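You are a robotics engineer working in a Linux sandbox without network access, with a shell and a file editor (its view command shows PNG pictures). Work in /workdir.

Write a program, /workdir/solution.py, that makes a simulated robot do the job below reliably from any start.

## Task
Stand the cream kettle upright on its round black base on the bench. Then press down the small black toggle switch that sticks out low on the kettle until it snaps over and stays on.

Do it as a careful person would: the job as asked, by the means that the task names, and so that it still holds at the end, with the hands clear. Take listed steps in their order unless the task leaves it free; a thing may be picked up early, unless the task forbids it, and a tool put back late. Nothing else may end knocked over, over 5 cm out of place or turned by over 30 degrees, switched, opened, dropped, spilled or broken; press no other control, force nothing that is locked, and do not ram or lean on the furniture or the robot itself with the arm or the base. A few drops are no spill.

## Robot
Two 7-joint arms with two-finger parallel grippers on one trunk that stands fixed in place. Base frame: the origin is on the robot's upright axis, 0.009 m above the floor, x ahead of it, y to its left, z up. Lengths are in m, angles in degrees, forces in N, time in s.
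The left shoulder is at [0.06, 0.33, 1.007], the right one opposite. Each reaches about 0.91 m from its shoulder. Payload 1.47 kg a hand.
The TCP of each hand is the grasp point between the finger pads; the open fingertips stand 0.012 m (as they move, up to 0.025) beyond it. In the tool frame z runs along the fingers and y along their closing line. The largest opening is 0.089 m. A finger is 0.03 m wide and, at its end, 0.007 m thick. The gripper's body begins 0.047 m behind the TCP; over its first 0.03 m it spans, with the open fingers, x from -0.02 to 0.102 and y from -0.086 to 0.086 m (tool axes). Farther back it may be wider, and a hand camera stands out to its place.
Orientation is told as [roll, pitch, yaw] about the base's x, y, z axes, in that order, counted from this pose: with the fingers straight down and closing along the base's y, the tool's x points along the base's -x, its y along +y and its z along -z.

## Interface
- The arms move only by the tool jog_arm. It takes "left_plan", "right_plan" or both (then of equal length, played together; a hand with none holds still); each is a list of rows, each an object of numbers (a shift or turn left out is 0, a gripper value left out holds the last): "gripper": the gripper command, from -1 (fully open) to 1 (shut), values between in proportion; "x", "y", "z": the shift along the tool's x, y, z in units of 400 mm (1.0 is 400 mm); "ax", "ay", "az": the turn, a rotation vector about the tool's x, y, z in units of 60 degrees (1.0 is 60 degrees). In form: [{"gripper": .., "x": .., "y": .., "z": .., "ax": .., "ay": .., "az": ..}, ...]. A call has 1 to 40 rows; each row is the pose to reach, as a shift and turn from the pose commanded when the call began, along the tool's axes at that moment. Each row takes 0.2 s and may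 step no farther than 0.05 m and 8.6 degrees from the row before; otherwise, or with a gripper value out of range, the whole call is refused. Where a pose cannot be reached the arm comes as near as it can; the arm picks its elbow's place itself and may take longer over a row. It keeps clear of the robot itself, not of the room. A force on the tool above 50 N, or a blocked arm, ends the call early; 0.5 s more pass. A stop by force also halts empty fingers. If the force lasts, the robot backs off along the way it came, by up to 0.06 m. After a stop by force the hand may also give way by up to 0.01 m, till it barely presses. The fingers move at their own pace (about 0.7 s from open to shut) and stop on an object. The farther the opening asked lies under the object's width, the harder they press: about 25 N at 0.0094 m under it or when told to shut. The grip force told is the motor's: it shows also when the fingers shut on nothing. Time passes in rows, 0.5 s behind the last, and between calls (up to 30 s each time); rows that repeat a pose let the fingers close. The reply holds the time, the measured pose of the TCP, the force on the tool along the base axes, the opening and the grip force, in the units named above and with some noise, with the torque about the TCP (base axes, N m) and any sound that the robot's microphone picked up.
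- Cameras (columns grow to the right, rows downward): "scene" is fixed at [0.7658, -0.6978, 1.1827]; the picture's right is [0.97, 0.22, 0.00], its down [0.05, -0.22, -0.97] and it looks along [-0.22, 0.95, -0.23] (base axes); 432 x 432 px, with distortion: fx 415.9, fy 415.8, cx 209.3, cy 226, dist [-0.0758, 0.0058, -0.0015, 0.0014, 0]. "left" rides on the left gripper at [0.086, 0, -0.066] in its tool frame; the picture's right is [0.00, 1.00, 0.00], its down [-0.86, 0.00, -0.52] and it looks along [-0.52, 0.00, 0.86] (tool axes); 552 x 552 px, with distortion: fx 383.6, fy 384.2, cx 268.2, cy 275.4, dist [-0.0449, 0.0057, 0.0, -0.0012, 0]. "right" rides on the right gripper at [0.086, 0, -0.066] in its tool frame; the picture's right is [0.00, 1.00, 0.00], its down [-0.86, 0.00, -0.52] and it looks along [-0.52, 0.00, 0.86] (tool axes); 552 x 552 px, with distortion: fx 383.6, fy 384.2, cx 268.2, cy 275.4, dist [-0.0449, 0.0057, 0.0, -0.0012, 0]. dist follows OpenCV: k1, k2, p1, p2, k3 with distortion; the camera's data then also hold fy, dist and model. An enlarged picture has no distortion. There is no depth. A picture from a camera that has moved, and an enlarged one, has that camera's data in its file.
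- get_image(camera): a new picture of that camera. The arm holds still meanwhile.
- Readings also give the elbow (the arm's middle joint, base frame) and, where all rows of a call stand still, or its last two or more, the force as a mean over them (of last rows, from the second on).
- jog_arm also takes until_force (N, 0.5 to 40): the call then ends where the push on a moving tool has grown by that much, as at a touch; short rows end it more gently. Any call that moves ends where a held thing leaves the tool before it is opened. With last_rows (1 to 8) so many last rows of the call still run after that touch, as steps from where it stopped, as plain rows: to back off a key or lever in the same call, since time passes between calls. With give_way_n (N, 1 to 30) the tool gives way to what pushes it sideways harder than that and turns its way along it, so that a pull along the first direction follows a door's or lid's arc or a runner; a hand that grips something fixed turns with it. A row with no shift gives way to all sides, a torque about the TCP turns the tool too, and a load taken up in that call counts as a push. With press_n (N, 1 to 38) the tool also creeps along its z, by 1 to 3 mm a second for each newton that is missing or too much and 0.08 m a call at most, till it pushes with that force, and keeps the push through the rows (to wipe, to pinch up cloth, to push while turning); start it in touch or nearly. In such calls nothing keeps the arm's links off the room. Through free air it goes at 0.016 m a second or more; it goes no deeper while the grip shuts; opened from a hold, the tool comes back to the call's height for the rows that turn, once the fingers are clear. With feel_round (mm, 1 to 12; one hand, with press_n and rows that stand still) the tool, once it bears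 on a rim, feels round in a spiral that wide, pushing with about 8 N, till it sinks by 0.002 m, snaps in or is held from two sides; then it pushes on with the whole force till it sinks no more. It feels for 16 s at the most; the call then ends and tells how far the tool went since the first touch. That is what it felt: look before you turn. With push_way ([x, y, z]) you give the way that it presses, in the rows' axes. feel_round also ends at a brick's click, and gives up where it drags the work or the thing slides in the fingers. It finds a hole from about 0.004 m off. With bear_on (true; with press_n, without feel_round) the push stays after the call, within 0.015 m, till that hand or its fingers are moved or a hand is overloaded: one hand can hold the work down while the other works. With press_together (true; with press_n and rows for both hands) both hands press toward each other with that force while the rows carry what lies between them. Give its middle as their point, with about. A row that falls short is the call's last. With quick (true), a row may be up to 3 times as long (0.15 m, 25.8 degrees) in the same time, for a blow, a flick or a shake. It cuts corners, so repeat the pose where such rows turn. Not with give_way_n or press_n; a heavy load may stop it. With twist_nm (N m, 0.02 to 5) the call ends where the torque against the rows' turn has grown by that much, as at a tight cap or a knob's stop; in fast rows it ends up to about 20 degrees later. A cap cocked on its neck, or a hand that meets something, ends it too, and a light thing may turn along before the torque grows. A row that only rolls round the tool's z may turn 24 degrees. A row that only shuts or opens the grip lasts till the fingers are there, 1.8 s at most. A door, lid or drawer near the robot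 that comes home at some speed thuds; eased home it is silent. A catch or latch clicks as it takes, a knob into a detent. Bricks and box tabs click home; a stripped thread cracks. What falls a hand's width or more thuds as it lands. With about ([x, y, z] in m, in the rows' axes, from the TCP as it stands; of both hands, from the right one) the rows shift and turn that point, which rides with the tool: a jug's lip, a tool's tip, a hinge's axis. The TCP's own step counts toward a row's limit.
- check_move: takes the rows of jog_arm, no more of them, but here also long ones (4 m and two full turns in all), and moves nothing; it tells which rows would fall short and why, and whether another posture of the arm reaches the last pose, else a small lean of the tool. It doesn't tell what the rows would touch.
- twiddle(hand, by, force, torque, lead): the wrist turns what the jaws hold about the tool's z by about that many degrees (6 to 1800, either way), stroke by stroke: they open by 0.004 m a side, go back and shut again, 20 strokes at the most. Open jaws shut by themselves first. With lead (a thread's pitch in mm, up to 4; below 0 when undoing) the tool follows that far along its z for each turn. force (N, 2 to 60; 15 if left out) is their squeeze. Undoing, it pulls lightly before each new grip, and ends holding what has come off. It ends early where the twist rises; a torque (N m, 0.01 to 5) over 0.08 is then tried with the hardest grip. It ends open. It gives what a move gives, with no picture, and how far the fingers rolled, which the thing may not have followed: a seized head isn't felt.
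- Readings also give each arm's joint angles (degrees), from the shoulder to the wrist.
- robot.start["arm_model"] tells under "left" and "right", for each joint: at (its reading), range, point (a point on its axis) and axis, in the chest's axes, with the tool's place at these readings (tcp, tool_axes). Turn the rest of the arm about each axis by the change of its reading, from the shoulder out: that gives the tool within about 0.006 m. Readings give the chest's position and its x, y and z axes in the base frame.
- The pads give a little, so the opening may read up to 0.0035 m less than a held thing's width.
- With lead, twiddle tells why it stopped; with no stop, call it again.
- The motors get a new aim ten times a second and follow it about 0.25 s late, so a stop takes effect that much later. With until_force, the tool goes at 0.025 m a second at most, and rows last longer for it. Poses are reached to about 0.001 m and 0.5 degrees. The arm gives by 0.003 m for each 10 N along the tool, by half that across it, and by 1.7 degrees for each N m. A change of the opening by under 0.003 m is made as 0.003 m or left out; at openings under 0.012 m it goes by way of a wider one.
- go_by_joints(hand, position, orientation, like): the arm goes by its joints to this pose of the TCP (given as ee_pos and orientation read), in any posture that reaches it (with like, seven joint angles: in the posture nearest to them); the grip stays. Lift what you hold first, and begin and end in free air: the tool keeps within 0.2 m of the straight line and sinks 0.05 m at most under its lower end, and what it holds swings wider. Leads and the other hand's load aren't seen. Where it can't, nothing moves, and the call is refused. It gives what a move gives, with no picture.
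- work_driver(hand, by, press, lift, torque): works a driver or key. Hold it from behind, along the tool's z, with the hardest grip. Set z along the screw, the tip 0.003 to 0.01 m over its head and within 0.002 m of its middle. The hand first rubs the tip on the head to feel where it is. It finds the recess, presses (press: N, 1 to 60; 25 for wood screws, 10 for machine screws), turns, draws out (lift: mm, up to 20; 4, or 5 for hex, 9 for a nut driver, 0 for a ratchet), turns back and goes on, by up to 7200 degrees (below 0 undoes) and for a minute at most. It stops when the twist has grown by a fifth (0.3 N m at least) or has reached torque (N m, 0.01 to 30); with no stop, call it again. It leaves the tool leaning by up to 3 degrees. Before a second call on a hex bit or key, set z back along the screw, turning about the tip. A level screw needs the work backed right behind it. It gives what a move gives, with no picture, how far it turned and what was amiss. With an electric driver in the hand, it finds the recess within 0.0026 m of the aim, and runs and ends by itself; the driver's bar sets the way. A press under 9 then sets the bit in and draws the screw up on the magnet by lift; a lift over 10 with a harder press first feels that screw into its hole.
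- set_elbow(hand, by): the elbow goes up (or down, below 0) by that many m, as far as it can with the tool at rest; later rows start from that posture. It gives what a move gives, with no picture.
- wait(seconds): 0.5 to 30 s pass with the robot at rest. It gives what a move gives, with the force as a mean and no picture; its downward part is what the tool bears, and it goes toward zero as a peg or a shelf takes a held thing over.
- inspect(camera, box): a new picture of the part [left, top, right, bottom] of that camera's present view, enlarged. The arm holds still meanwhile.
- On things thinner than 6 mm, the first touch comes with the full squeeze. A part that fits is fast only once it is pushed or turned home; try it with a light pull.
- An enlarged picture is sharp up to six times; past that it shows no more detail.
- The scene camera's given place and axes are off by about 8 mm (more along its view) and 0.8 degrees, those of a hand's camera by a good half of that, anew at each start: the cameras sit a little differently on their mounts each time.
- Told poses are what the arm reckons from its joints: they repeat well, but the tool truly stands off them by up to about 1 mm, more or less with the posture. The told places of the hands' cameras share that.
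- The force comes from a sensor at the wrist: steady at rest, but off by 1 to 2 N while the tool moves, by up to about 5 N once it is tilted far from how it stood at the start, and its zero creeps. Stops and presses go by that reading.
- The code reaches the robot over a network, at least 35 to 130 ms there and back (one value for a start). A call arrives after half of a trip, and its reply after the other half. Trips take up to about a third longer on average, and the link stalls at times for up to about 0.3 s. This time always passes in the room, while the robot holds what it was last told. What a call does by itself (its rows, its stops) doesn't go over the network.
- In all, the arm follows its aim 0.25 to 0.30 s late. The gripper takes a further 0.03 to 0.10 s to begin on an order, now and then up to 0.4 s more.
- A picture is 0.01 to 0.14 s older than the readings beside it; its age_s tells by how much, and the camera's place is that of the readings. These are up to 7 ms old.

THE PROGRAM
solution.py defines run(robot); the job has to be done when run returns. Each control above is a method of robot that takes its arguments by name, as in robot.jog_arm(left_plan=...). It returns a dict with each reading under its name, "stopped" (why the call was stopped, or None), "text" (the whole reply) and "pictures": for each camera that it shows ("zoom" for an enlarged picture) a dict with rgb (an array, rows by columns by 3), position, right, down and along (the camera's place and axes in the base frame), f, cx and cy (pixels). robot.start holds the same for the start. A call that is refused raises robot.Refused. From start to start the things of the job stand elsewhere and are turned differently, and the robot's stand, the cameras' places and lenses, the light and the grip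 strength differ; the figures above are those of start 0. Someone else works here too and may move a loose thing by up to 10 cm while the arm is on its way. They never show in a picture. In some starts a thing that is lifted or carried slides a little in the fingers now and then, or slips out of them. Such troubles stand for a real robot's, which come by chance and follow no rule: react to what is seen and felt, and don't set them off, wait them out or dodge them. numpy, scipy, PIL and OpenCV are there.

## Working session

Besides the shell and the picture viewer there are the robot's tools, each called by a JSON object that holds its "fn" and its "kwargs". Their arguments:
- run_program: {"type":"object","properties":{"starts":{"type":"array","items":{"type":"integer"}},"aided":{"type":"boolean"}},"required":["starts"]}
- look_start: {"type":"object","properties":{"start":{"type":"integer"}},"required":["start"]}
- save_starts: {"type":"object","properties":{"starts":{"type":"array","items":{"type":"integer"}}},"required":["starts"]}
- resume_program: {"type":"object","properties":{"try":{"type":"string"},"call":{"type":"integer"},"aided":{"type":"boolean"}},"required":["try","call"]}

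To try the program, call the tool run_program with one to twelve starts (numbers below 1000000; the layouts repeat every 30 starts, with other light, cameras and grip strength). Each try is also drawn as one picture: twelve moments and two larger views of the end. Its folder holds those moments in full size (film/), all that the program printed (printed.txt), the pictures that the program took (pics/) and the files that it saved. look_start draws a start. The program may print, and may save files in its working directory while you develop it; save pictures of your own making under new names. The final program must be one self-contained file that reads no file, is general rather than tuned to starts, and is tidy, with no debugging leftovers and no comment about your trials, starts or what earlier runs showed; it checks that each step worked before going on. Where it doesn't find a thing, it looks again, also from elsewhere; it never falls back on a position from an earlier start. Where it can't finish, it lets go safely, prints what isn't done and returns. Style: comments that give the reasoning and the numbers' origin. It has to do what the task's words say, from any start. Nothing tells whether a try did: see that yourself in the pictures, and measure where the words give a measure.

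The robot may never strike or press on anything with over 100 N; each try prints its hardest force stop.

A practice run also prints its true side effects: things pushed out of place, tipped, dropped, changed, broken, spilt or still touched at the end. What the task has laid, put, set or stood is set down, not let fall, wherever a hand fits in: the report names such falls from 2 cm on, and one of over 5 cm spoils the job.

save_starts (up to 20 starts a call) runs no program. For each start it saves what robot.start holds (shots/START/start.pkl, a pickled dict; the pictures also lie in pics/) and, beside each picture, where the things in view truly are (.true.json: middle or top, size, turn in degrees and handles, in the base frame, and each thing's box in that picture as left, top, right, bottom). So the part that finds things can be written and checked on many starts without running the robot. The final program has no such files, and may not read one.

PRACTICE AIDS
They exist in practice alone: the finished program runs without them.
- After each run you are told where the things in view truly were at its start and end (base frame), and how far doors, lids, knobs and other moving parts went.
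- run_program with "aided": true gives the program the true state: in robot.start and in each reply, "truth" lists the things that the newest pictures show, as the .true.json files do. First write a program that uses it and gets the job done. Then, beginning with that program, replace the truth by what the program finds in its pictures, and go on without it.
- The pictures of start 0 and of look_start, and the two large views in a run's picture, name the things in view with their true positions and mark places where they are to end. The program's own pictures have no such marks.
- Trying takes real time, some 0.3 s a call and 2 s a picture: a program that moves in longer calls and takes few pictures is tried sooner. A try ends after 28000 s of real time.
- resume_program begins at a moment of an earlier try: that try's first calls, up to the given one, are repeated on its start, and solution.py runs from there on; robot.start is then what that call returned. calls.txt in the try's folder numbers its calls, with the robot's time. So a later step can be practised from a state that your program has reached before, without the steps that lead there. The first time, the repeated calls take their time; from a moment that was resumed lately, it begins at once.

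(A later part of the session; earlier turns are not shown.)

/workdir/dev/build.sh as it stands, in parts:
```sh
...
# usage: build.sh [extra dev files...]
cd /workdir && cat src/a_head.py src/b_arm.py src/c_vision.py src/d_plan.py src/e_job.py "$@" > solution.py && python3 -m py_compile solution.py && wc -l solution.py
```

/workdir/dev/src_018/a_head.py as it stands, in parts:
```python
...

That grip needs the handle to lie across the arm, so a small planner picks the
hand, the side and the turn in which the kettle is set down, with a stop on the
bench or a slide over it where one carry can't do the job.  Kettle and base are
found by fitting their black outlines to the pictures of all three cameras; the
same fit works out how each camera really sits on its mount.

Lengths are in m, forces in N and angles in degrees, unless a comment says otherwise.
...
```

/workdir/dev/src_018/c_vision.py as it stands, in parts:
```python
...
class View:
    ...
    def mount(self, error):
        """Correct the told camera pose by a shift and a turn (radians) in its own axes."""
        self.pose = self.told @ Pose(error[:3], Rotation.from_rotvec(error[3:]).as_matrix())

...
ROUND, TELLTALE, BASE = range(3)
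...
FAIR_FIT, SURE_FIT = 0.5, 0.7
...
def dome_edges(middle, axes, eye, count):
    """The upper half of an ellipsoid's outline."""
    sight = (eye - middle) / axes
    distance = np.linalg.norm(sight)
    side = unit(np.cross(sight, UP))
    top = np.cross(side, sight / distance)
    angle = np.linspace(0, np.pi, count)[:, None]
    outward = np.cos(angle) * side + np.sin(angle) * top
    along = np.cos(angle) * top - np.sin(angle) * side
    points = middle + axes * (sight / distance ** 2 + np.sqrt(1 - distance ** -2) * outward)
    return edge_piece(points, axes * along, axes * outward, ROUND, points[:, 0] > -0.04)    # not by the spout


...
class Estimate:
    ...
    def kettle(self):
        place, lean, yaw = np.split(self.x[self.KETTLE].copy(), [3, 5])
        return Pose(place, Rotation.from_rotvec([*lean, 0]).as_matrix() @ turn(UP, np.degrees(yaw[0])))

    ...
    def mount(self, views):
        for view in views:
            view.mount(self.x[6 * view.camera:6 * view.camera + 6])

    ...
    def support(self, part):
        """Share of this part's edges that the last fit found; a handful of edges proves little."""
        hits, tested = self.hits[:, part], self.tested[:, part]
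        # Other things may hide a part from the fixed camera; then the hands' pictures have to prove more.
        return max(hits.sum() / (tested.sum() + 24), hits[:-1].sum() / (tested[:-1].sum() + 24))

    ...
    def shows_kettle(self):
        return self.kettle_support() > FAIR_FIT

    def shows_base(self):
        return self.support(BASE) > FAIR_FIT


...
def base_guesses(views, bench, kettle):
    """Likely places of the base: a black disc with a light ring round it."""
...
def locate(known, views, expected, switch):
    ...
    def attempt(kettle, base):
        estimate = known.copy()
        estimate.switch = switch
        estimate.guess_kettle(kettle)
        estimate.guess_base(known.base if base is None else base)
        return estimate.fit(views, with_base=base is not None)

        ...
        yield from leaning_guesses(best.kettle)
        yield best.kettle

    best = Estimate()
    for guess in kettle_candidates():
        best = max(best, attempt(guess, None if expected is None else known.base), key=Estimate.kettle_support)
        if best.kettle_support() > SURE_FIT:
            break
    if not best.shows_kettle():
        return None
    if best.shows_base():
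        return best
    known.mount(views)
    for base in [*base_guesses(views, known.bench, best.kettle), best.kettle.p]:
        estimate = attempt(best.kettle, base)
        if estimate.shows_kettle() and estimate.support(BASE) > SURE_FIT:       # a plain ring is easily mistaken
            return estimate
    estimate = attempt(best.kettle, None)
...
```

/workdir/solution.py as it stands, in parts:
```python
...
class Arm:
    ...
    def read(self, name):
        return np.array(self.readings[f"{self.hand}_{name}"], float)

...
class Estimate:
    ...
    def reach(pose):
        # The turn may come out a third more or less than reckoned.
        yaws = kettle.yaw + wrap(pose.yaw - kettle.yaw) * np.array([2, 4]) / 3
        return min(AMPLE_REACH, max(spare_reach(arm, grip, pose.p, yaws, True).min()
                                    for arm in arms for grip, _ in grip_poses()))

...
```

```bash
cd /workdir && python3 - <<'EOF'
def sub(f,a,b):
    s=open(f).read();assert s.count(a)==1,(f,a,s.count(a));open(f,'w').write(s.replace(a,b))
h,v,j='src/a_head.py','src/c_vision.py','src/e_job.py'
s=open(v).read();s=s[:s.index('    if not best.shows_kettle():\n        return None')]+'''    if best.shows_kettle() and best.support(BASE) < SURE_FIT:
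        known.mount(views)
        for base in [best.base, *base_guesses(views, known.bench, best.kettle), best.kettle.p]:
            estimate = attempt(best.kettle, base)
            if estimate.shows_kettle() and estimate.support(BASE) > SURE_FIT:   # a plain ring is easily mistaken
                return estimate
        if not best.shows_base():
            best = attempt(best.kettle, None)
    return best if best.shows_kettle() else None


'''
open(v,'w').write(s)
sub(v,'distance = np.linalg.norm(sight)\n','distance = max(np.linalg.norm(sight), 1.0)\n')
sub(h,'''That grip needs the handle to lie across the arm, so a small planner picks the
hand, the side and the turn in which the kettle is set down, with a stop on the
bench or a slide over it where one carry can't do the job.  Kettle and base are
found by fitting their black outlines to the pictures of all three cameras; the
same fit works out how each camera really sits on its mount.
''','''That grip needs the handle to lie across the arm, and the load shortens the
arm's reach.  So a small planner picks the hand, the side and the turn in which
the kettle is set down, with a stop on the bench or a slide over it where one
carry can't do the job.

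Kettle and base are found before and after every step by fitting their black
outlines to the pictures of all three cameras; the same fit works out how each
camera really sits on its mount.  The lamp in the switch tells that it is on.
''')
EOF
dev/build.sh; python3 -m pyflakes solution.py 2>&1 | head; awk 'length>120{print FILENAME": "FNR}' solution.py; python3 - <<'EOF'
import re,ast,collections
s=open('/workdir/solution.py').read();t=ast.parse(s)
names=[n.name for n in ast.walk(t) if isinstance(n,(ast.FunctionDef,ast.ClassDef))]+[n.id for n in ast.walk(t) if isinstance(n,ast.Name) and isinstance(n.ctx,ast.Store)]+[n.attr for n in ast.walk(t) if isinstance(n,ast.Attribute) and isinstance(n.ctx,ast.Store)]+[a.asname or a.name for n in ast.walk(t) if isinstance(n,(ast.Import,ast.ImportFrom)) for a in n.names]
used={n.id for n in ast.walk(t) if isinstance(n,ast.Name) and isinstance(n.ctx,ast.Load)}|{n.attr for n in ast.walk(t) if isinstance(n,ast.Attribute) and isinstance(n.ctx,ast.Load)}
print(set(names)-used)
EOF
OMP_NUM_THREADS=1 python3 dev/moved.py 'runs/01[45]*' base; sed -n '/^class Job/,/def leg_to_stop/p' src/e_job.py
```

```text
1419 solution.py
python3.13: No module named pyflakes
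{'__matmul__', '_', 'run', '__init__'}
start38 5 no base  | start43 5 no base  | start44 3 WRONG (np.float64(0.019), np.float64(0.51)) | start58 3 no base  | start58 4 no base  | Counter({'ok': 181, 'no base': 4, 'WRONG': 1})
class Job:
    def __init__(self, robot):
        self.robot = robot
        readings = dict(robot.start)
        self.arms = [Arm(robot, hand, readings) for hand in HANDS]
        self.world, self.expected = Estimate(), None    # expected: the kettle's pose by the last look or move
        self.views = []
        self.seated = self.switched_on = False
        self.presses = 0
        self.setbacks = []                              # the moves that did not work

    def other(self, arm):
        return self.arms[1 - self.arms.index(arm)]

    # ------------------------------------------------------------ looking

    def pictures(self):
        """A picture from each camera, then enlarged ones of the place where the kettle should be."""
        views = [View(self.robot.get_image(camera=camera)["pictures"][camera], camera, self.arms)
                 for camera in CAMERAS]
        for camera, view in zip(CAMERAS, views):
            box = self.expected and view.box_round(self.expected.p + 0.1 * UP, WHOLE_KETTLE)
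            if box:
                views.append(View(self.robot.inspect(camera=camera, box=box)["pictures"]["zoom"], camera, self.arms))
        return views

    def take_in(self, views, held=False, pressed=False):
        """Bring the estimate up to date.  False if the views don't show enough for that."""
        found = locate(self.world, views, self.expected, SWITCH_TRAVEL if pressed or self.switched_on else 0.0)
        if found is None:
            return False
        kettle, offset = found.kettle, level_norm(found.kettle.p - found.base)
        # An arm may hide the base, but it has to show while the kettle is being set onto it.
        if offset < FOOT_RADIUS and not self.seated and not found.shows_base():
            return False
        # Resting on the dish's rim, the kettle would stand 3 mm higher and lean by over 2 degrees.
        # A view from above may misjudge the offset by 3 mm, which must not undo what better ones showed.
        self.seated = (not held and offset < (0.008 if self.seated else 0.005) and kettle.tilt < 1.2
                       and abs(kettle.p[2] - found.bench - BASE_FLOOR) < 0.003)
        if self.seated or (not held and offset > BASE_RADIUS + FOOT_RADIUS and kettle.tilt < 3):
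            found.stand_level(BASE_FLOOR if self.seated else 0.0)
        self.switched_on = self.switched_on and self.seated     # off its base, the kettle switches off
        self.world, self.expected, self.views = found, found.kettle, views
        return True

    def look(self, **state):
        if not self.take_in(self.pictures(), **state):
            raise Trouble("the pictures don't show how the kettle stands")
        return self.world.kettle

    def watch(self, arm, target, sweep=None, rank=0):
        """Aim this arm's camera at the target, from a place outside the other arm's sweep."""
        if sweep is None:
            middles, radii = self.other(arm).balls()
            sweep = middles[None], radii
        kettle, bench = self.expected or self.world.kettle, self.world.bench
        for pose in lookouts(arm, target, bench, sweep)[rank:rank + 6]:
            route = find_route(arm, pose, [], kettle, bench)
            if route and arm.swing_to(pose, route.posture):
                return True
        return False

    def survey(self):
        """Look with both hands where the things should be, then from elsewhere, then all along the bench."""
        target = ((self.expected or self.world.kettle).p + self.world.base) / 2
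        places = [target, target] + [turn(UP, angle) @ WORK_PLACE for angle in (0, -35, 35, -70, 70)]
        for number, place in enumerate(places):
            for arm in self.arms:
                self.watch(arm, place + 0.05 * UP, rank=8 * (number % 2))
            if self.take_in(self.pictures()) and self.world.shows_base():
                return
            if number == 1:                 # what was known may have been wrong
                self.world, self.expected = Estimate(), None
        raise GiveUp("kettle and base can't both be seen")

    # ------------------------------------------------------------ the moves

    def perform(self, move, route, opening, work):
        """Go down to the stand-off pose, check that nothing has been moved, work, and go up again."""
        arm, planned = move.arm, self.world

        def check_places():
            kettle = self.look()
            shift = max(level_norm(kettle.p - planned.kettle.p), level_norm(self.world.base - planned.base))
            if shift > 0.015 or abs(wrap(kettle.yaw - planned.kettle.yaw)) > 6:
                raise Trouble("the kettle or its base has been moved")
            return kettle

        if not self.watch(self.other(arm), (planned.kettle.p + move.goal.p) / 2 + 0.05 * UP, route.sweep):
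            raise Trouble("the other arm finds no place out of the way")
        arm.set_fingers(opening)
        if not arm.swing_to(route.hover, route.posture):
            raise Trouble("the arm finds no way to the kettle")
        kettle, bench = check_places(), self.world.bench
        if not manages(arm, steps_of(move, kettle, bench)[1], bench):
            raise Trouble("the arm came into a posture that does not suit the move")
        try:
            if not arm.move(kettle @ move.tool.backed(STAND_OFF), until_force=GUARD):
                raise Trouble("the hand did not get down to the kettle")
            work(move, check_places())
        finally:
            self.withdraw(arm)

    def withdraw(self, arm):
        """Up to where the arm may swing, but never with a finger caught in the handle."""
        for _ in range(5):
            arm.move(hover_over(arm, arm.aim, self.world.bench), until_force=GUARD)
            if arm.pose.p[2] > self.world.bench + HOVER - 0.05:
                return
            arm.move(arm.aim.backed(0.04), until_force=GUARD)
        raise GiveUp("the hand does not come free")

    def carry(self, move, kettle):
        """Grip the handle and take the kettle to the goal.  Whatever happens, it is set down before the hand opens."""
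        arm, grip, goal, _ = move
        empty = arm.feel()

        def take(kettle, *goals, **options):
            """Take the kettle from this pose toward the goals.  Tells where it then is, and if it hangs free."""
            hold = kettle.inverse() @ arm.aim
            steps = [(pose @ hold, pose, True) for pose in fill_in([kettle, *goals], 0.01, 3)]
            way = [tool for tool, _, _ in steps]
            if not manages(arm, steps, self.world.bench) or not arm.reaches(way):
                raise Trouble("the arm can't take the kettle there")
            arrived = arm.play(way, **options)
            self.expected = arm.pose @ hold.inverse()
            # A jerk in the grip also stops the arm.  That is no harm if the hand still holds the kettle well.
            if not arrived and not arm.readings["stopped"]:
                raise Trouble("the arm gives way under the kettle")
            force = arm.feel() - empty
            if -force[2] < RESTING or level_norm(force) > GUARD:
                raise Trouble("the kettle has slipped out or is caught")
            kettle = self.look(held=True)
            proper = kettle @ grip
            if np.linalg.norm(proper.p - arm.pose.p) > 0.03 or np.linalg.norm(proper.turn_to(arm.pose)) > 28:
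                raise Trouble("the kettle has slid in the grip")
            return kettle, -force[2] > HANGING

        try:
            if not arm.move(kettle @ grip, until_force=GUARD):
                raise Trouble("the fingers met something on their way in")
            kettle = self.look()
            if np.linalg.norm((kettle @ grip).p - arm.pose.p) > 0.006:      # they have 0.009 m a side
                raise Trouble("the handle is not between the fingers")
            arm.set_fingers(0)
            if abs(arm.read("width") - GRIP_WIDTH) > 0.007:
                raise Trouble("the fingers missed the handle")
            next_leg = self.leg_to_base if goal.p[2] > self.world.bench + BASE_FLOOR / 2 else self.leg_to_stop
            free = False
            # Each leg starts from a new look.  If all are used up, the next look tells what is left to do.
            for _ in range(12):
                if not free:
                    kettle, free = take(kettle, self.lifted(kettle))
                elif leg := next_leg(kettle, goal):
                    kettle, free = take(kettle, *leg, until_force=GUARD)
                else:
                    break
        finally:
            self.set_down(arm, empty)
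            self.let_go(arm, grip)

    def lifted(self, kettle):
        return upright([*kettle.p[:2], self.world.bench + CARRY_HEIGHT], kettle.yaw)

    def leg_to_stop(self, kettle, goal):
```

```bash
cd /workdir && wc -l solution.py && cat dev/build.sh && dev/build.sh && diff solution.py dev/solution_018_clean.py | head -60; ls runs | tail -5
```

```text
1419 solution.py
#!/bin/bash
# usage: build.sh [extra dev files...]
cd /workdir && cat src/a_head.py src/b_arm.py src/c_vision.py src/d_plan.py src/e_job.py "$@" > solution.py && python3 -m py_compile solution.py && wc -l solution.py
1419 solution.py
8,15c8,12
< That grip needs the handle to lie across the arm, and the load shortens the
< arm's reach.  So a small planner picks the hand, the side and the turn in which
< the kettle is set down, with a stop on the bench or a slide over it where one
< carry can't do the job.
< 
< Kettle and base are found before and after every step by fitting their black
< outlines to the pictures of all three cameras; the same fit works out how each
< camera really sits on its mount.  The lamp in the switch tells that it is on.
---
> That grip needs the handle to lie across the arm, so a small planner picks the
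> hand, the side and the turn in which the kettle is set down, with a stop on the
> bench or a slide over it where one carry can't do the job.  Kettle and base are
> found by fitting their black outlines to the pictures of all three cameras; the
> same fit works out how each camera really sits on its mount.
496c493
<     distance = max(np.linalg.norm(sight), 1.0)
---
>     distance = np.linalg.norm(sight)
815,823c812,822
<     if best.shows_kettle() and best.support(BASE) < SURE_FIT:
<         known.mount(views)
<         for base in [best.base, *base_guesses(views, known.bench, best.kettle), best.kettle.p]:
<             estimate = attempt(best.kettle, base)
<             if estimate.shows_kettle() and estimate.support(BASE) > SURE_FIT:   # a plain ring is easily mistaken
<                 return estimate
<         if not best.shows_base():
<             best = attempt(best.kettle, None)
<     return best if best.shows_kettle() else None
---
>     if not best.shows_kettle():
>         return None
>     if best.shows_base():
>         return best
>     known.mount(views)
>     for base in [*base_guesses(views, known.bench, best.kettle), best.kettle.p]:
>         estimate = attempt(best.kettle, base)
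>         if estimate.shows_kettle() and estimate.support(BASE) > SURE_FIT:       # a plain ring is easily mistaken
>             return estimate
>     estimate = attempt(best.kettle, None)
>     return estimate if estimate.shows_kettle() else None
018_start32
018_start33
018_start35
018_start37
018_start8
```

```bash
cd /workdir && sed -n 1,480p solution.py
```

```text
"""Stand the kettle on its base, then press its switch down.

The kettle weighs about 14 N and a hand squeezes with about 25 N, so a plain
pinch on the handle lets it swing.  The hand therefore comes in from the side,
puts one finger through the handle and grips its upright askew: the fingers'
edges then bear far enough apart to hold the kettle level.

That grip needs the handle to lie across the arm, and the load shortens the
arm's reach.  So a small planner picks the hand, the side and the turn in which
the kettle is set down, with a stop on the bench or a slide over it where one
carry can't do the job.

Kettle and base are found before and after every step by fitting their black
outlines to the pictures of all three cameras; the same fit works out how each
camera really sits on its mount.  The lamp in the switch tells that it is on.

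Lengths are in m, forces in N and angles in degrees, unless a comment says otherwise.
"""
from collections import namedtuple
from functools import cache

import cv2
import numpy as np
from scipy.interpolate import CubicSpline
from scipy.ndimage import map_coordinates, maximum_filter
from scipy.spatial.distance import cdist
from scipy.spatial.transform import Rotation

HANDS = ("left", "right")
CAMERAS = HANDS + ("scene",)
UP = np.array([0.0, 0.0, 1.0])

# Shape of the kettle, measured from calibrated pictures.  Its frame has the origin
# in the middle of the foot, z up and x toward the handle.
FOOT_RADIUS = 0.078
BAND_TOP = 0.0145                           # the black band round the foot ends here
TOP_RADIUS, BODY_TOP = 0.0605, 0.193        # the cream body is a cone up to here
LID_MIDDLE, LID_AXES = np.array([0, 0, 0.1978]), np.array([0.0584, 0.0584, 0.0067])
KNOB_MIDDLE, KNOB_AXES = np.array([-0.0128, 0, 0.2211]), np.array([0.0114, 0.0114, 0.0038])
KETTLE_HEIGHT, KETTLE_SPAN = 0.225, 0.138   # top of the knob; outside of the handle
KETTLE_WEIGHT, BALANCE_POINT = 14.0, np.array([0.014, 0.0, 0.0])    # from the wrist's force and torque
TUBE_RADIUS = 0.0112
HANDLE_LINE = CubicSpline(                  # middle line of the handle, from the top down
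    [0, 0.028, 0.052, 0.073, 0.115, 0.152, 0.174, 0.194, 0.217],
    [[0.0614, 0, 0.1743], [0.0966, 0, 0.1775], [0.1122, 0, 0.1704], [0.1194, 0, 0.1597],
     [0.1236, 0, 0.1129], [0.1257, 0, 0.0699], [0.1216, 0, 0.0551], [0.1088, 0, 0.0438],
     [0.0774, 0, 0.0356]], bc_type="natural")
GAUGE_BEARINGS, GAUGE_HEIGHTS = (-112.3, -92.0), (0.0311, 0.1425)   # the dark water gauge
SWITCH_BEARING = -60.0                      # from the handle
SWITCH_PIVOT = (0.072, 0.022)               # radius and height
SWITCH_TRAVEL = 14.0                        # from off to on
PADDLE_RADII, PADDLE_HALF_WIDTH = (0.099, 0.1255), 0.0124
PADDLE_OUTLINE = (0.0184, 0.0218)           # heights of the outline of its rounded edges
PADDLE_TOP = 0.0255
LAMP_RADIUS = 0.108                         # a lamp of 6 mm sits in the paddle this far out

# The base is a dish whose floor is as wide as the kettle's foot.
BASE_RADIUS, BASE_OUTLINE_TOP = 0.0895, 0.0206
BASE_RIM, BASE_FLOOR = 0.023, 0.0166

# Ahead of the robot at the usual height of a work bench.  It only centres the first search.
WORK_PLACE = np.array([0.75, 0.0, 0.85])


class Trouble(Exception):
    """A step did not work, but the job may go on after a new look."""


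class GiveUp(Exception):
    """The job can't be finished."""


# ---------------------------------------------------------------- geometry

def unit(v):
    return v / (np.linalg.norm(v, axis=-1, keepdims=True) + 1e-12)


def heading(degrees):
    """Level unit vectors at these bearings."""
    a = np.radians(degrees)
    return np.stack([np.cos(a), np.sin(a), np.zeros_like(a)], axis=-1)


def bearing(v):
    return np.degrees(np.arctan2(v[..., 1], v[..., 0]))


def level_norm(v):
    return np.hypot(v[..., 0], v[..., 1])


def wrap(degrees):
    return (degrees + 180.0) % 360.0 - 180.0


def turn(axis, degrees):
    return Rotation.from_rotvec(np.multiply.outer(degrees, axis), degrees=True).as_matrix()


def body_radius(height):
    return FOOT_RADIUS + (TOP_RADIUS - FOOT_RADIUS) * (height - BAND_TOP) / (BODY_TOP - BAND_TOP)


class Pose(namedtuple("Pose", "p R")):
    """A place and axes (as columns)."""

    def __matmul__(self, other):
        return Pose(self.p + self.R @ other.p, self.R @ other.R)

    def inverse(self):
        return Pose(-self.R.T @ self.p, self.R.T)

    def apply(self, points):
        return points @ self.R.T + self.p

    def shifted(self, by):
        return Pose(self.p + by, self.R)

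    def backed(self, by):
        """This tool pose, drawn back along its fingers."""
        return self.shifted(-by * self.R[:, 2])

    def turn_to(self, other):
        """Rotation vector to the other pose, in this one's axes."""
        return Rotation.from_matrix(self.R.T @ other.R).as_rotvec(degrees=True)

    def toward(self, other, share):
        part = Rotation.from_rotvec(share * self.turn_to(other), degrees=True).as_matrix()
        return Pose(self.p + share * (other.p - self.p), self.R @ part)

    @property
    def yaw(self):
        return float(bearing(self.R[:, 0]))

    @property
    def tilt(self):
        return float(np.degrees(np.arccos(min(1.0, self.R[2, 2]))))


def upright(place, yaw):
    return Pose(np.array(place, float), turn(UP, yaw))


def tool_axes(course, dip, roll=0.0):
    """Fingers along this bearing and dipped by so much; at roll 0 the camera is on top."""
    down, ahead = np.sin(np.radians(dip)), np.cos(np.radians(dip))
    z = ahead * heading(course) - down * UP
    x = down * heading(course) + ahead * UP
    return np.column_stack([x, np.cross(z, x), z]) @ turn(UP, roll)


def fill_in(poses, step, swing):
    """The way through these poses in steps of at most this length and turn, without the first."""
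    way = []
    for a, b in zip(poses, poses[1:]):
        count = max(np.linalg.norm(b.p - a.p) / step, np.linalg.norm(a.turn_to(b)) / swing)
        count = max(1, int(np.ceil(count - 1e-6)))
        way += [a.toward(b, (i + 1) / count) for i in range(count)]
    return way


# ---------------------------------------------------------------- the arms

FINGERS_DOWN = np.diag([-1.0, 1.0, -1.0])   # the tool's axes at orientation [0, 0, 0]
FULL_OPENING = 0.089
OTHER_POSTURE = 20.0                        # postures differ if a joint differs by this much
MOST_ROWS = 40                              # in one call
FINGERTIP = 0.025                           # shut fingers end this far beyond the TCP

# Balls that cover the hand, as x, y, z in the tool frame and radius: the gripper's
# body, the wrist behind it and the camera.  Sizes are from the robot's description.
HAND_BALLS = np.array([[0, 0, -0.085, 0.05], [0, 0, -0.135, 0.052], [0, 0, -0.19, 0.05],
                       [0, 0, -0.245, 0.055], [0.088, 0, -0.07, 0.028], [0.055, 0, -0.1, 0.025]])
# The same for one finger and its links, with y counted from the pad.
FINGER_BALLS = np.array([[x, y, z, r] for x in (-0.008, 0.008) for y, z, r in
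                         [(0.004, 0.016, 0.011), (0.006, 0.002, 0.012), (0.011, -0.014, 0.015),
                          (0.022, -0.032, 0.02), (0.03, -0.055, 0.02)]])
# Radii of the balls along upper arm and forearm, which thins toward the wrist.
LINK_RADII = np.array([0.065, 0.065, 0.065, 0.065, 0.065, 0.06, 0.055, 0.05, 0.047])
# Weights of upper arm, elbow, forearm and hand as usual for an arm of this size, and the torques in
# N m at which the shoulder's lift and the upper arm's twist give way.  The kettle is nearly a full
# payload, so it takes them there well inside the arm's reach.
ARM_WEIGHTS, STRENGTHS = np.array([18.0, 16.0, 30.0, 26.0]), np.array([50.0, 30.0])


def finger_balls(opening):
    finger = FINGER_BALLS + [0, opening / 2, 0, 0]
    return np.vstack([finger, finger * [1, -1, 1, 1]])


class Chain:
    """Kinematics of one arm, for many postures at once.  Joint angles are in radians."""

    def __init__(self, start, hand):
        model = start["arm_model"][hand]
        chest = Pose(np.array(start["chest position"]), np.array(start["chest axes"]).T)
        self.rest = np.radians(model["at"])
        self.low, self.high = np.radians(model["range"]).T
        self.points = chest.apply(np.array(model["point"]))
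        self.axes = unit(np.array(model["axis"]) @ chest.R.T)
        axes = Rotation.from_matrix(chest.R @ np.array(model["tool_axes"]).T).as_matrix()
        self.tool = Pose(chest.apply(np.array(model["tcp"])), axes)
        self.shoulder, elbow, wrist = self.points[[1, 3, 5]]
        self.stretch = np.linalg.norm(elbow - self.shoulder) + np.linalg.norm(wrist - elbow)
        offset = self.tool.inverse().apply(wrist)
        self.wrist_back, self.wrist_aside = -offset[2], np.hypot(offset[0], offset[1])

    def forward(self, q):
        """TCP, tool axes, and each joint's point and axis."""
        R, shift = np.tile(np.eye(3), (len(q), 1, 1)), np.zeros((len(q), 3))
        points, axes = [], []
        for point, axis, angle in zip(self.points, self.axes, (q - self.rest).T):
            points.append(R @ point + shift)
            axes.append(R @ axis)
            cross = np.cross(np.eye(3), axis)
            R = R @ (np.eye(3) + np.multiply.outer(np.sin(angle), cross)
                     + np.multiply.outer(1 - np.cos(angle), cross @ cross))
            shift = points[-1] - R @ point
        return R @ self.tool.p + shift, R @ self.tool.R, np.stack(points, 1), np.stack(axes, 1)

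    def solve(self, q, pose, rounds):
        """Least joint motion toward a pose, which is also how the robot jogs.  Tells which got there."""
        for _ in range(rounds):
            tcp, R, points, axes = self.forward(q)
            twist = Rotation.from_matrix(pose.R @ R.transpose(0, 2, 1)).as_rotvec()
            error = np.hstack([pose.p - tcp, 0.3 * twist])      # a radian counts as 0.3 m
            J = np.concatenate([np.cross(axes, tcp[:, None] - points), 0.3 * axes], axis=2)
            pull = np.linalg.solve(J.transpose(0, 2, 1) @ J + 1e-4 * np.eye(6), error[..., None])
            move = (J @ pull)[..., 0]
            move /= np.maximum(1.0, np.abs(move).max(axis=1, keepdims=True) / 0.5)
            q = np.clip(q + move, self.low, self.high)
        return q, np.linalg.norm(error, axis=1) < 0.001

    def joint_room(self, q):
        """Degrees to the nearest end of a joint's range."""
        return np.degrees(np.minimum(q - self.low, self.high - q).min(axis=-1))

    def moment(self, elbow, wrist, tcp, along, kettle):
        """Gravity's moment about the shoulder, with the kettle hanging from the hand at this place."""
        places = [0.56 * self.shoulder + 0.44 * elbow, elbow, 0.4 * elbow + 0.6 * wrist, tcp - 0.165 * along, kettle]
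        return sum(weight * np.cross(UP, place - self.shoulder)
                   for weight, place in zip([*ARM_WEIGHTS, KETTLE_WEIGHT], places))

    def spare_torque(self, q, kettle):
        """N m that the hardest pressed joint has left while it holds the kettle at this place."""
        tcp, R, points, axes = self.forward(q)
        moment = self.moment(points[:, 3], points[:, 5], tcp, R[:, :, 2], kettle)
        return (STRENGTHS - np.abs(np.sum(moment[:, None] * axes[:, 1:3], axis=2))).min(axis=1)

    def spare_reach(self, tcp, along, kettle=None):
        """About how much farther out the arm could hold the tool, and with it a kettle at this place."""
        span = tcp - self.wrist_back * along - self.shoulder
        span = span - self.wrist_aside * unit(span - along * np.sum(span * along, axis=-1, keepdims=True))
        spare = self.stretch - np.linalg.norm(span, axis=-1)
        if kettle is None:
            return spare
        # The upper arm is 0.46 of the whole.  With the elbow out, both joints share the load almost fully.
        moment = self.moment(self.shoulder + 0.46 * span, self.shoulder + span, tcp, along, kettle)
        spare_moment = 0.92 * np.linalg.norm(STRENGTHS) - level_norm(moment)
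        return np.minimum(spare, spare_moment / (ARM_WEIGHTS.sum() + KETTLE_WEIGHT))

    def balls(self, q, opening=FULL_OPENING):
        """Middles and radii of balls that cover the arm: links first, then the hand, then the fingers."""
        tcp, R, points, _ = self.forward(q)
        shoulder, elbow, wrist = points[:, 1], points[:, 3], points[:, 5]
        links = [shoulder + s * (elbow - shoulder) for s in (0.0, 0.33, 0.67)]
        links += [elbow + s * (wrist - elbow) for s in np.linspace(0, 1, 6)]
        hand = np.vstack([HAND_BALLS, finger_balls(opening)])
        middles = np.concatenate([np.stack(links, 1), tcp[:, None] + hand[:, :3] @ R.transpose(0, 2, 1)], 1)
        return middles, np.concatenate([LINK_RADII, hand[:, 3]])


class Arm:
    """One arm: its latest readings and its moves, by poses in the base frame."""

    def __init__(self, robot, hand, readings):
        self.robot, self.hand, self.readings = robot, hand, readings
        self.chain = Chain(robot.start, hand)
        self.side = 1.0 if hand == "left" else -1.0
        self.aim = self.pose                # rows count from the pose last commanded
        self.missed = []                    # postures that the robot did not take when asked

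    def read(self, name):
        return np.array(self.readings[f"{self.hand}_{name}"], float)

    @property
    def pose(self):
        R = Rotation.from_euler("xyz", self.read("orientation"), degrees=True).as_matrix()
        return Pose(self.read("ee_pos"), R @ FINGERS_DOWN)

    @property
    def joints(self):
        return np.radians(self.read("joint angles"))

    def balls(self):
        middles, radii = self.chain.balls(self.joints[None], float(self.read("width")))
        return middles[0], radii

    def feel(self):
        """The force on the tool at rest."""
        self.readings.update(self.robot.wait(seconds=0.5))
        return self.read("contact_force")

    def plan(self, way, opening=None):
        """The robot's rows for these poses, which count in units of 0.4 m and 60 degrees."""
        rows = []
        for pose in way:
            values = np.r_[self.aim.R.T @ (pose.p - self.aim.p) / 0.4, self.aim.turn_to(pose) / 60]
            rows.append(dict(zip(("x", "y", "z", "ax", "ay", "az"), values.tolist())))
            if opening is not None:
                rows[-1]["gripper"] = 1 - 2 * opening / FULL_OPENING
        return {f"{self.hand}_plan": rows}

    def reaches(self, way):
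        """Ask the robot whether it can follow this way."""
        some = way[::-(len(way) // MOST_ROWS + 1)][::-1]
        return "fall short" not in self.robot.check_move(**self.plan(some))["text"]

    def play(self, way, opening=None, **options):
        """One row for each pose.  True if the arm got to the last one."""
        for first in range(0, len(way), MOST_ROWS):
            part = way[first:first + MOST_ROWS]
            self.readings.update(self.robot.jog_arm(**self.plan(part, opening), **options))
            self.aim = self.pose if self.readings["stopped"] else part[-1]
            # A full load bends the arm by about 5 mm and 2 degrees; more means it fell short.
            if (self.readings["stopped"] or np.linalg.norm(self.pose.p - self.aim.p) > 0.012
                    or np.linalg.norm(self.pose.turn_to(self.aim)) > 5):
                return False
        return True

    def move(self, *poses, step=0.03, swing=6.0, **options):
        return self.play(fill_in([self.aim, *poses], step, swing), **options)

    def set_fingers(self, opening):
        self.play([self.aim] * 4, opening)

    def swing_to(self, pose, posture):
        """Go by the joints, through free air.  False if the robot finds no such way."""
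        orientation = Rotation.from_matrix(pose.R @ FINGERS_DOWN).as_euler("xyz", degrees=True)
        try:
            self.readings.update(self.robot.go_by_joints(
                hand=self.hand, position=pose.p.tolist(), orientation=orientation.tolist(),
                like=np.degrees(posture).tolist()))
            self.aim = self.pose
        except self.robot.Refused:
            pass
        if np.degrees(np.abs(self.joints - posture)).max() > OTHER_POSTURE:
            self.missed.append(posture)
        return np.linalg.norm(self.aim.p - pose.p) < 0.01 and np.linalg.norm(self.aim.turn_to(pose)) < 5


# ---------------------------------------------------------------- seeing

class View:
    """One picture, with the balls that cover the robot's arms in it."""

    def __init__(self, picture, camera, arms):
        self.camera = CAMERAS.index(camera)
        axes = np.column_stack([picture[name] for name in ("right", "down", "along")])
        self.told = self.pose = Pose(np.array(picture["position"]), Rotation.from_matrix(axes).as_matrix())
        self.focal = np.array([picture["f"], picture.get("fy", picture["f"])])
        self.middle = np.array([picture["cx"], picture["cy"]])
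        self.lens = picture.get("dist", np.zeros(5))
        rgb = cv2.GaussianBlur(np.asarray(picture["rgb"], np.float32), (0, 0), 0.7)
        self.size = np.array(rgb.shape[1::-1])
        # The light differs, so all levels are shares of the picture's white, which is the bench.
        rgb /= max(np.percentile(rgb.mean(axis=2), 95), 1.0)
        self.rgb, self.grey = rgb, rgb.mean(axis=2)
        self.dark = np.clip((0.55 - rgb.max(axis=2)) / 0.2, 0, 1)
        self.pale = np.clip((rgb.min(axis=2) - 0.3) / 0.15, 0, 1)
        middles, radii = (np.concatenate(part) for part in zip(*(arm.balls() for arm in arms)))
        # A hand camera sits among the balls of its own hand, which don't hide anything from it.
        keep = self.told.inverse().apply(middles)[:, 2] > radii + 0.005
        self.middles, self.radii = middles[keep], radii[keep]

    def mount(self, error):
        """Correct the told camera pose by a shift and a turn (radians) in its own axes."""
        self.pose = self.told @ Pose(error[:3], Rotation.from_rotvec(error[3:]).as_matrix())

    def project(self, points):
        """Pixels and depths."""
        local = (points - self.pose.p) @ self.pose.R
        depth = np.maximum(local[..., 2], 1e-3)
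        x, y = np.clip(local[..., 0] / depth, -2, 2), np.clip(local[..., 1] / depth, -2, 2)
        k1, k2, p1, p2, k3 = self.lens
        r2 = x * x + y * y
        gain = 1 + r2 * (k1 + r2 * (k2 + r2 * k3))
        bent = np.stack([x * gain + 2 * p1 * x * y + p2 * (r2 + 2 * x * x),
                         y * gain + p1 * (r2 + 2 * y * y) + 2 * p2 * x * y], axis=-1)
        return bent * self.focal + self.middle, depth

    def in_frame(self, pixels, depth):
        return (depth > 0.04) & np.all((pixels > 4) & (pixels < self.size - 5), axis=-1)

    def box_round(self, point, radius):
        """The box for an enlarged picture of this ball; None if it is out of view or large already."""
        pixel, depth = self.project(point)
        half = radius * self.focal[0] / depth
        if not self.in_frame(pixel, depth) or half > self.size.min() / 3:
            return None
        pixel = np.clip(pixel, half, self.size - 1 - half)
        return np.r_[pixel - half, pixel + half].astype(int).tolist()

    def bare(self):
        """Which pixels have the colour of the bench, which fills the brightest part of the picture."""
        rgb = cv2.GaussianBlur(self.rgb, (0, 0), 1.3)
        rgb /= np.median(rgb[self.grey >= np.percentile(self.grey, 80)], axis=0)
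        # Shadows take away up to half of the light, but tint it by less than an eighth.
        return (rgb.mean(axis=2) > 0.45) & (np.ptp(rgb, axis=2) < 0.125 * rgb.mean(axis=2))

    def robot_depth(self):
        """For each pixel, the depth of the robot's part in it."""
        image = np.full(self.grey.shape, np.inf, np.float32)
        pixels, depths = self.project(self.middles)
        for i in np.argsort(-depths):
            radius = self.radii[i] * self.focal[0] / depths[i]
            cv2.circle(image, tuple(pixels[i].astype(int).tolist()), int(radius), float(depths[i]), -1)
        return image

    def shares(self, image, points, robot_depth, shown=True):
        """Mean of an image over the points of the last axis that show, and their share of all."""
        pixels, depth = self.project(points)
        column, row = np.moveaxis(np.clip(np.rint(pixels), 0, self.size - 1).astype(int), -1, 0)
        shown = shown & self.in_frame(pixels, depth) & (depth < robot_depth[row, column])
        return (image[row, column] * shown).sum(-1) / np.maximum(shown.sum(-1), 1), shown.mean(-1)


def behind_balls(points, eye, middles, radii):
    rays, spans = unit(points - eye), middles - eye
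    along = rays @ spans.T
    miss2 = np.sum(spans * spans, axis=1) - along ** 2
    nearer = along < np.linalg.norm(points - eye, axis=1)[:, None] - radii / 2
    return np.any((miss2 < radii ** 2) & (along > 0) & nearer, axis=1)


def behind_body(points, eye, margin=-0.001):
    """Which points the kettle's body hides, if it is this much wider and its lid higher; all in its frame."""
    rays = unit(eye - points)
    # Only the stretch of each ray next to the body's middle can lie in it.
    nearest = np.sum((BODY_TOP / 2 * UP - points) * rays, axis=-1, keepdims=True)
    spans = np.maximum(nearest + np.linspace(-0.13, 0.13, 36), 0.005)
    way = points[..., None, :] + spans[..., None] * rays[..., None, :]
    height = way[..., 2]
    inside = (level_norm(way) < body_radius(height) + margin) & (height > 0) & (height < LID_MIDDLE[2] + 2 * margin)
    return inside.any(axis=-1)


def paddle_point(radius, aside, height, angle=0.0):
    """A point of the switch in the kettle's frame, with the switch turned down by this angle."""
    pivot = np.array([SWITCH_PIVOT[0], 0.0, SWITCH_PIVOT[1]])
    points = np.stack(np.broadcast_arrays(radius, aside, height), axis=-1)
    return ((points - pivot) @ turn([0, 1, 0], angle).T + pivot) @ turn(UP, SWITCH_BEARING).T


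def lamp_lit(view, kettle):
    """Whether the switch shows the bright dot on black that it has only while it is down and on."""
    slack = np.linspace(-0.003, 0.003, 7)
    radius, aside = (grid.reshape(-1, 1) for grid in np.meshgrid(LAMP_RADIUS + slack, slack))
    ring = heading(np.arange(0, 360, 30.0))

    def levels(size):
        points = paddle_point(radius + size * ring[:, 0], aside + size * ring[:, 1], PADDLE_TOP, SWITCH_TRAVEL)
        pixels, _ = view.project(kettle.apply(points))
        return map_coordinates(view.grey, [pixels[..., 1], pixels[..., 0]], order=1)

    # The lamp is at least as bright as the bench; the paddle round it, even with a sheen, about half that.
    return np.max(levels(0.001).mean(axis=1) - levels(0.007).max(axis=1)) > 0.2


# Points on an edge between black and light, the edge's direction, and the way to its light side.
Edges = namedtuple("Edges", "points along outward part")
# The parts: foot and lid, which are round; handle, gauge and switch, which tell the turn; the base.
ROUND, TELLTALE, BASE = range(3)
# Right fits find eight tenths of their edges, fewer where black lies on black; wrong ones less than half.
FAIR_FIT, SURE_FIT = 0.5, 0.7


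def join_edges(pieces):
    return Edges(*(np.concatenate(column) for column in zip(*pieces)))
```

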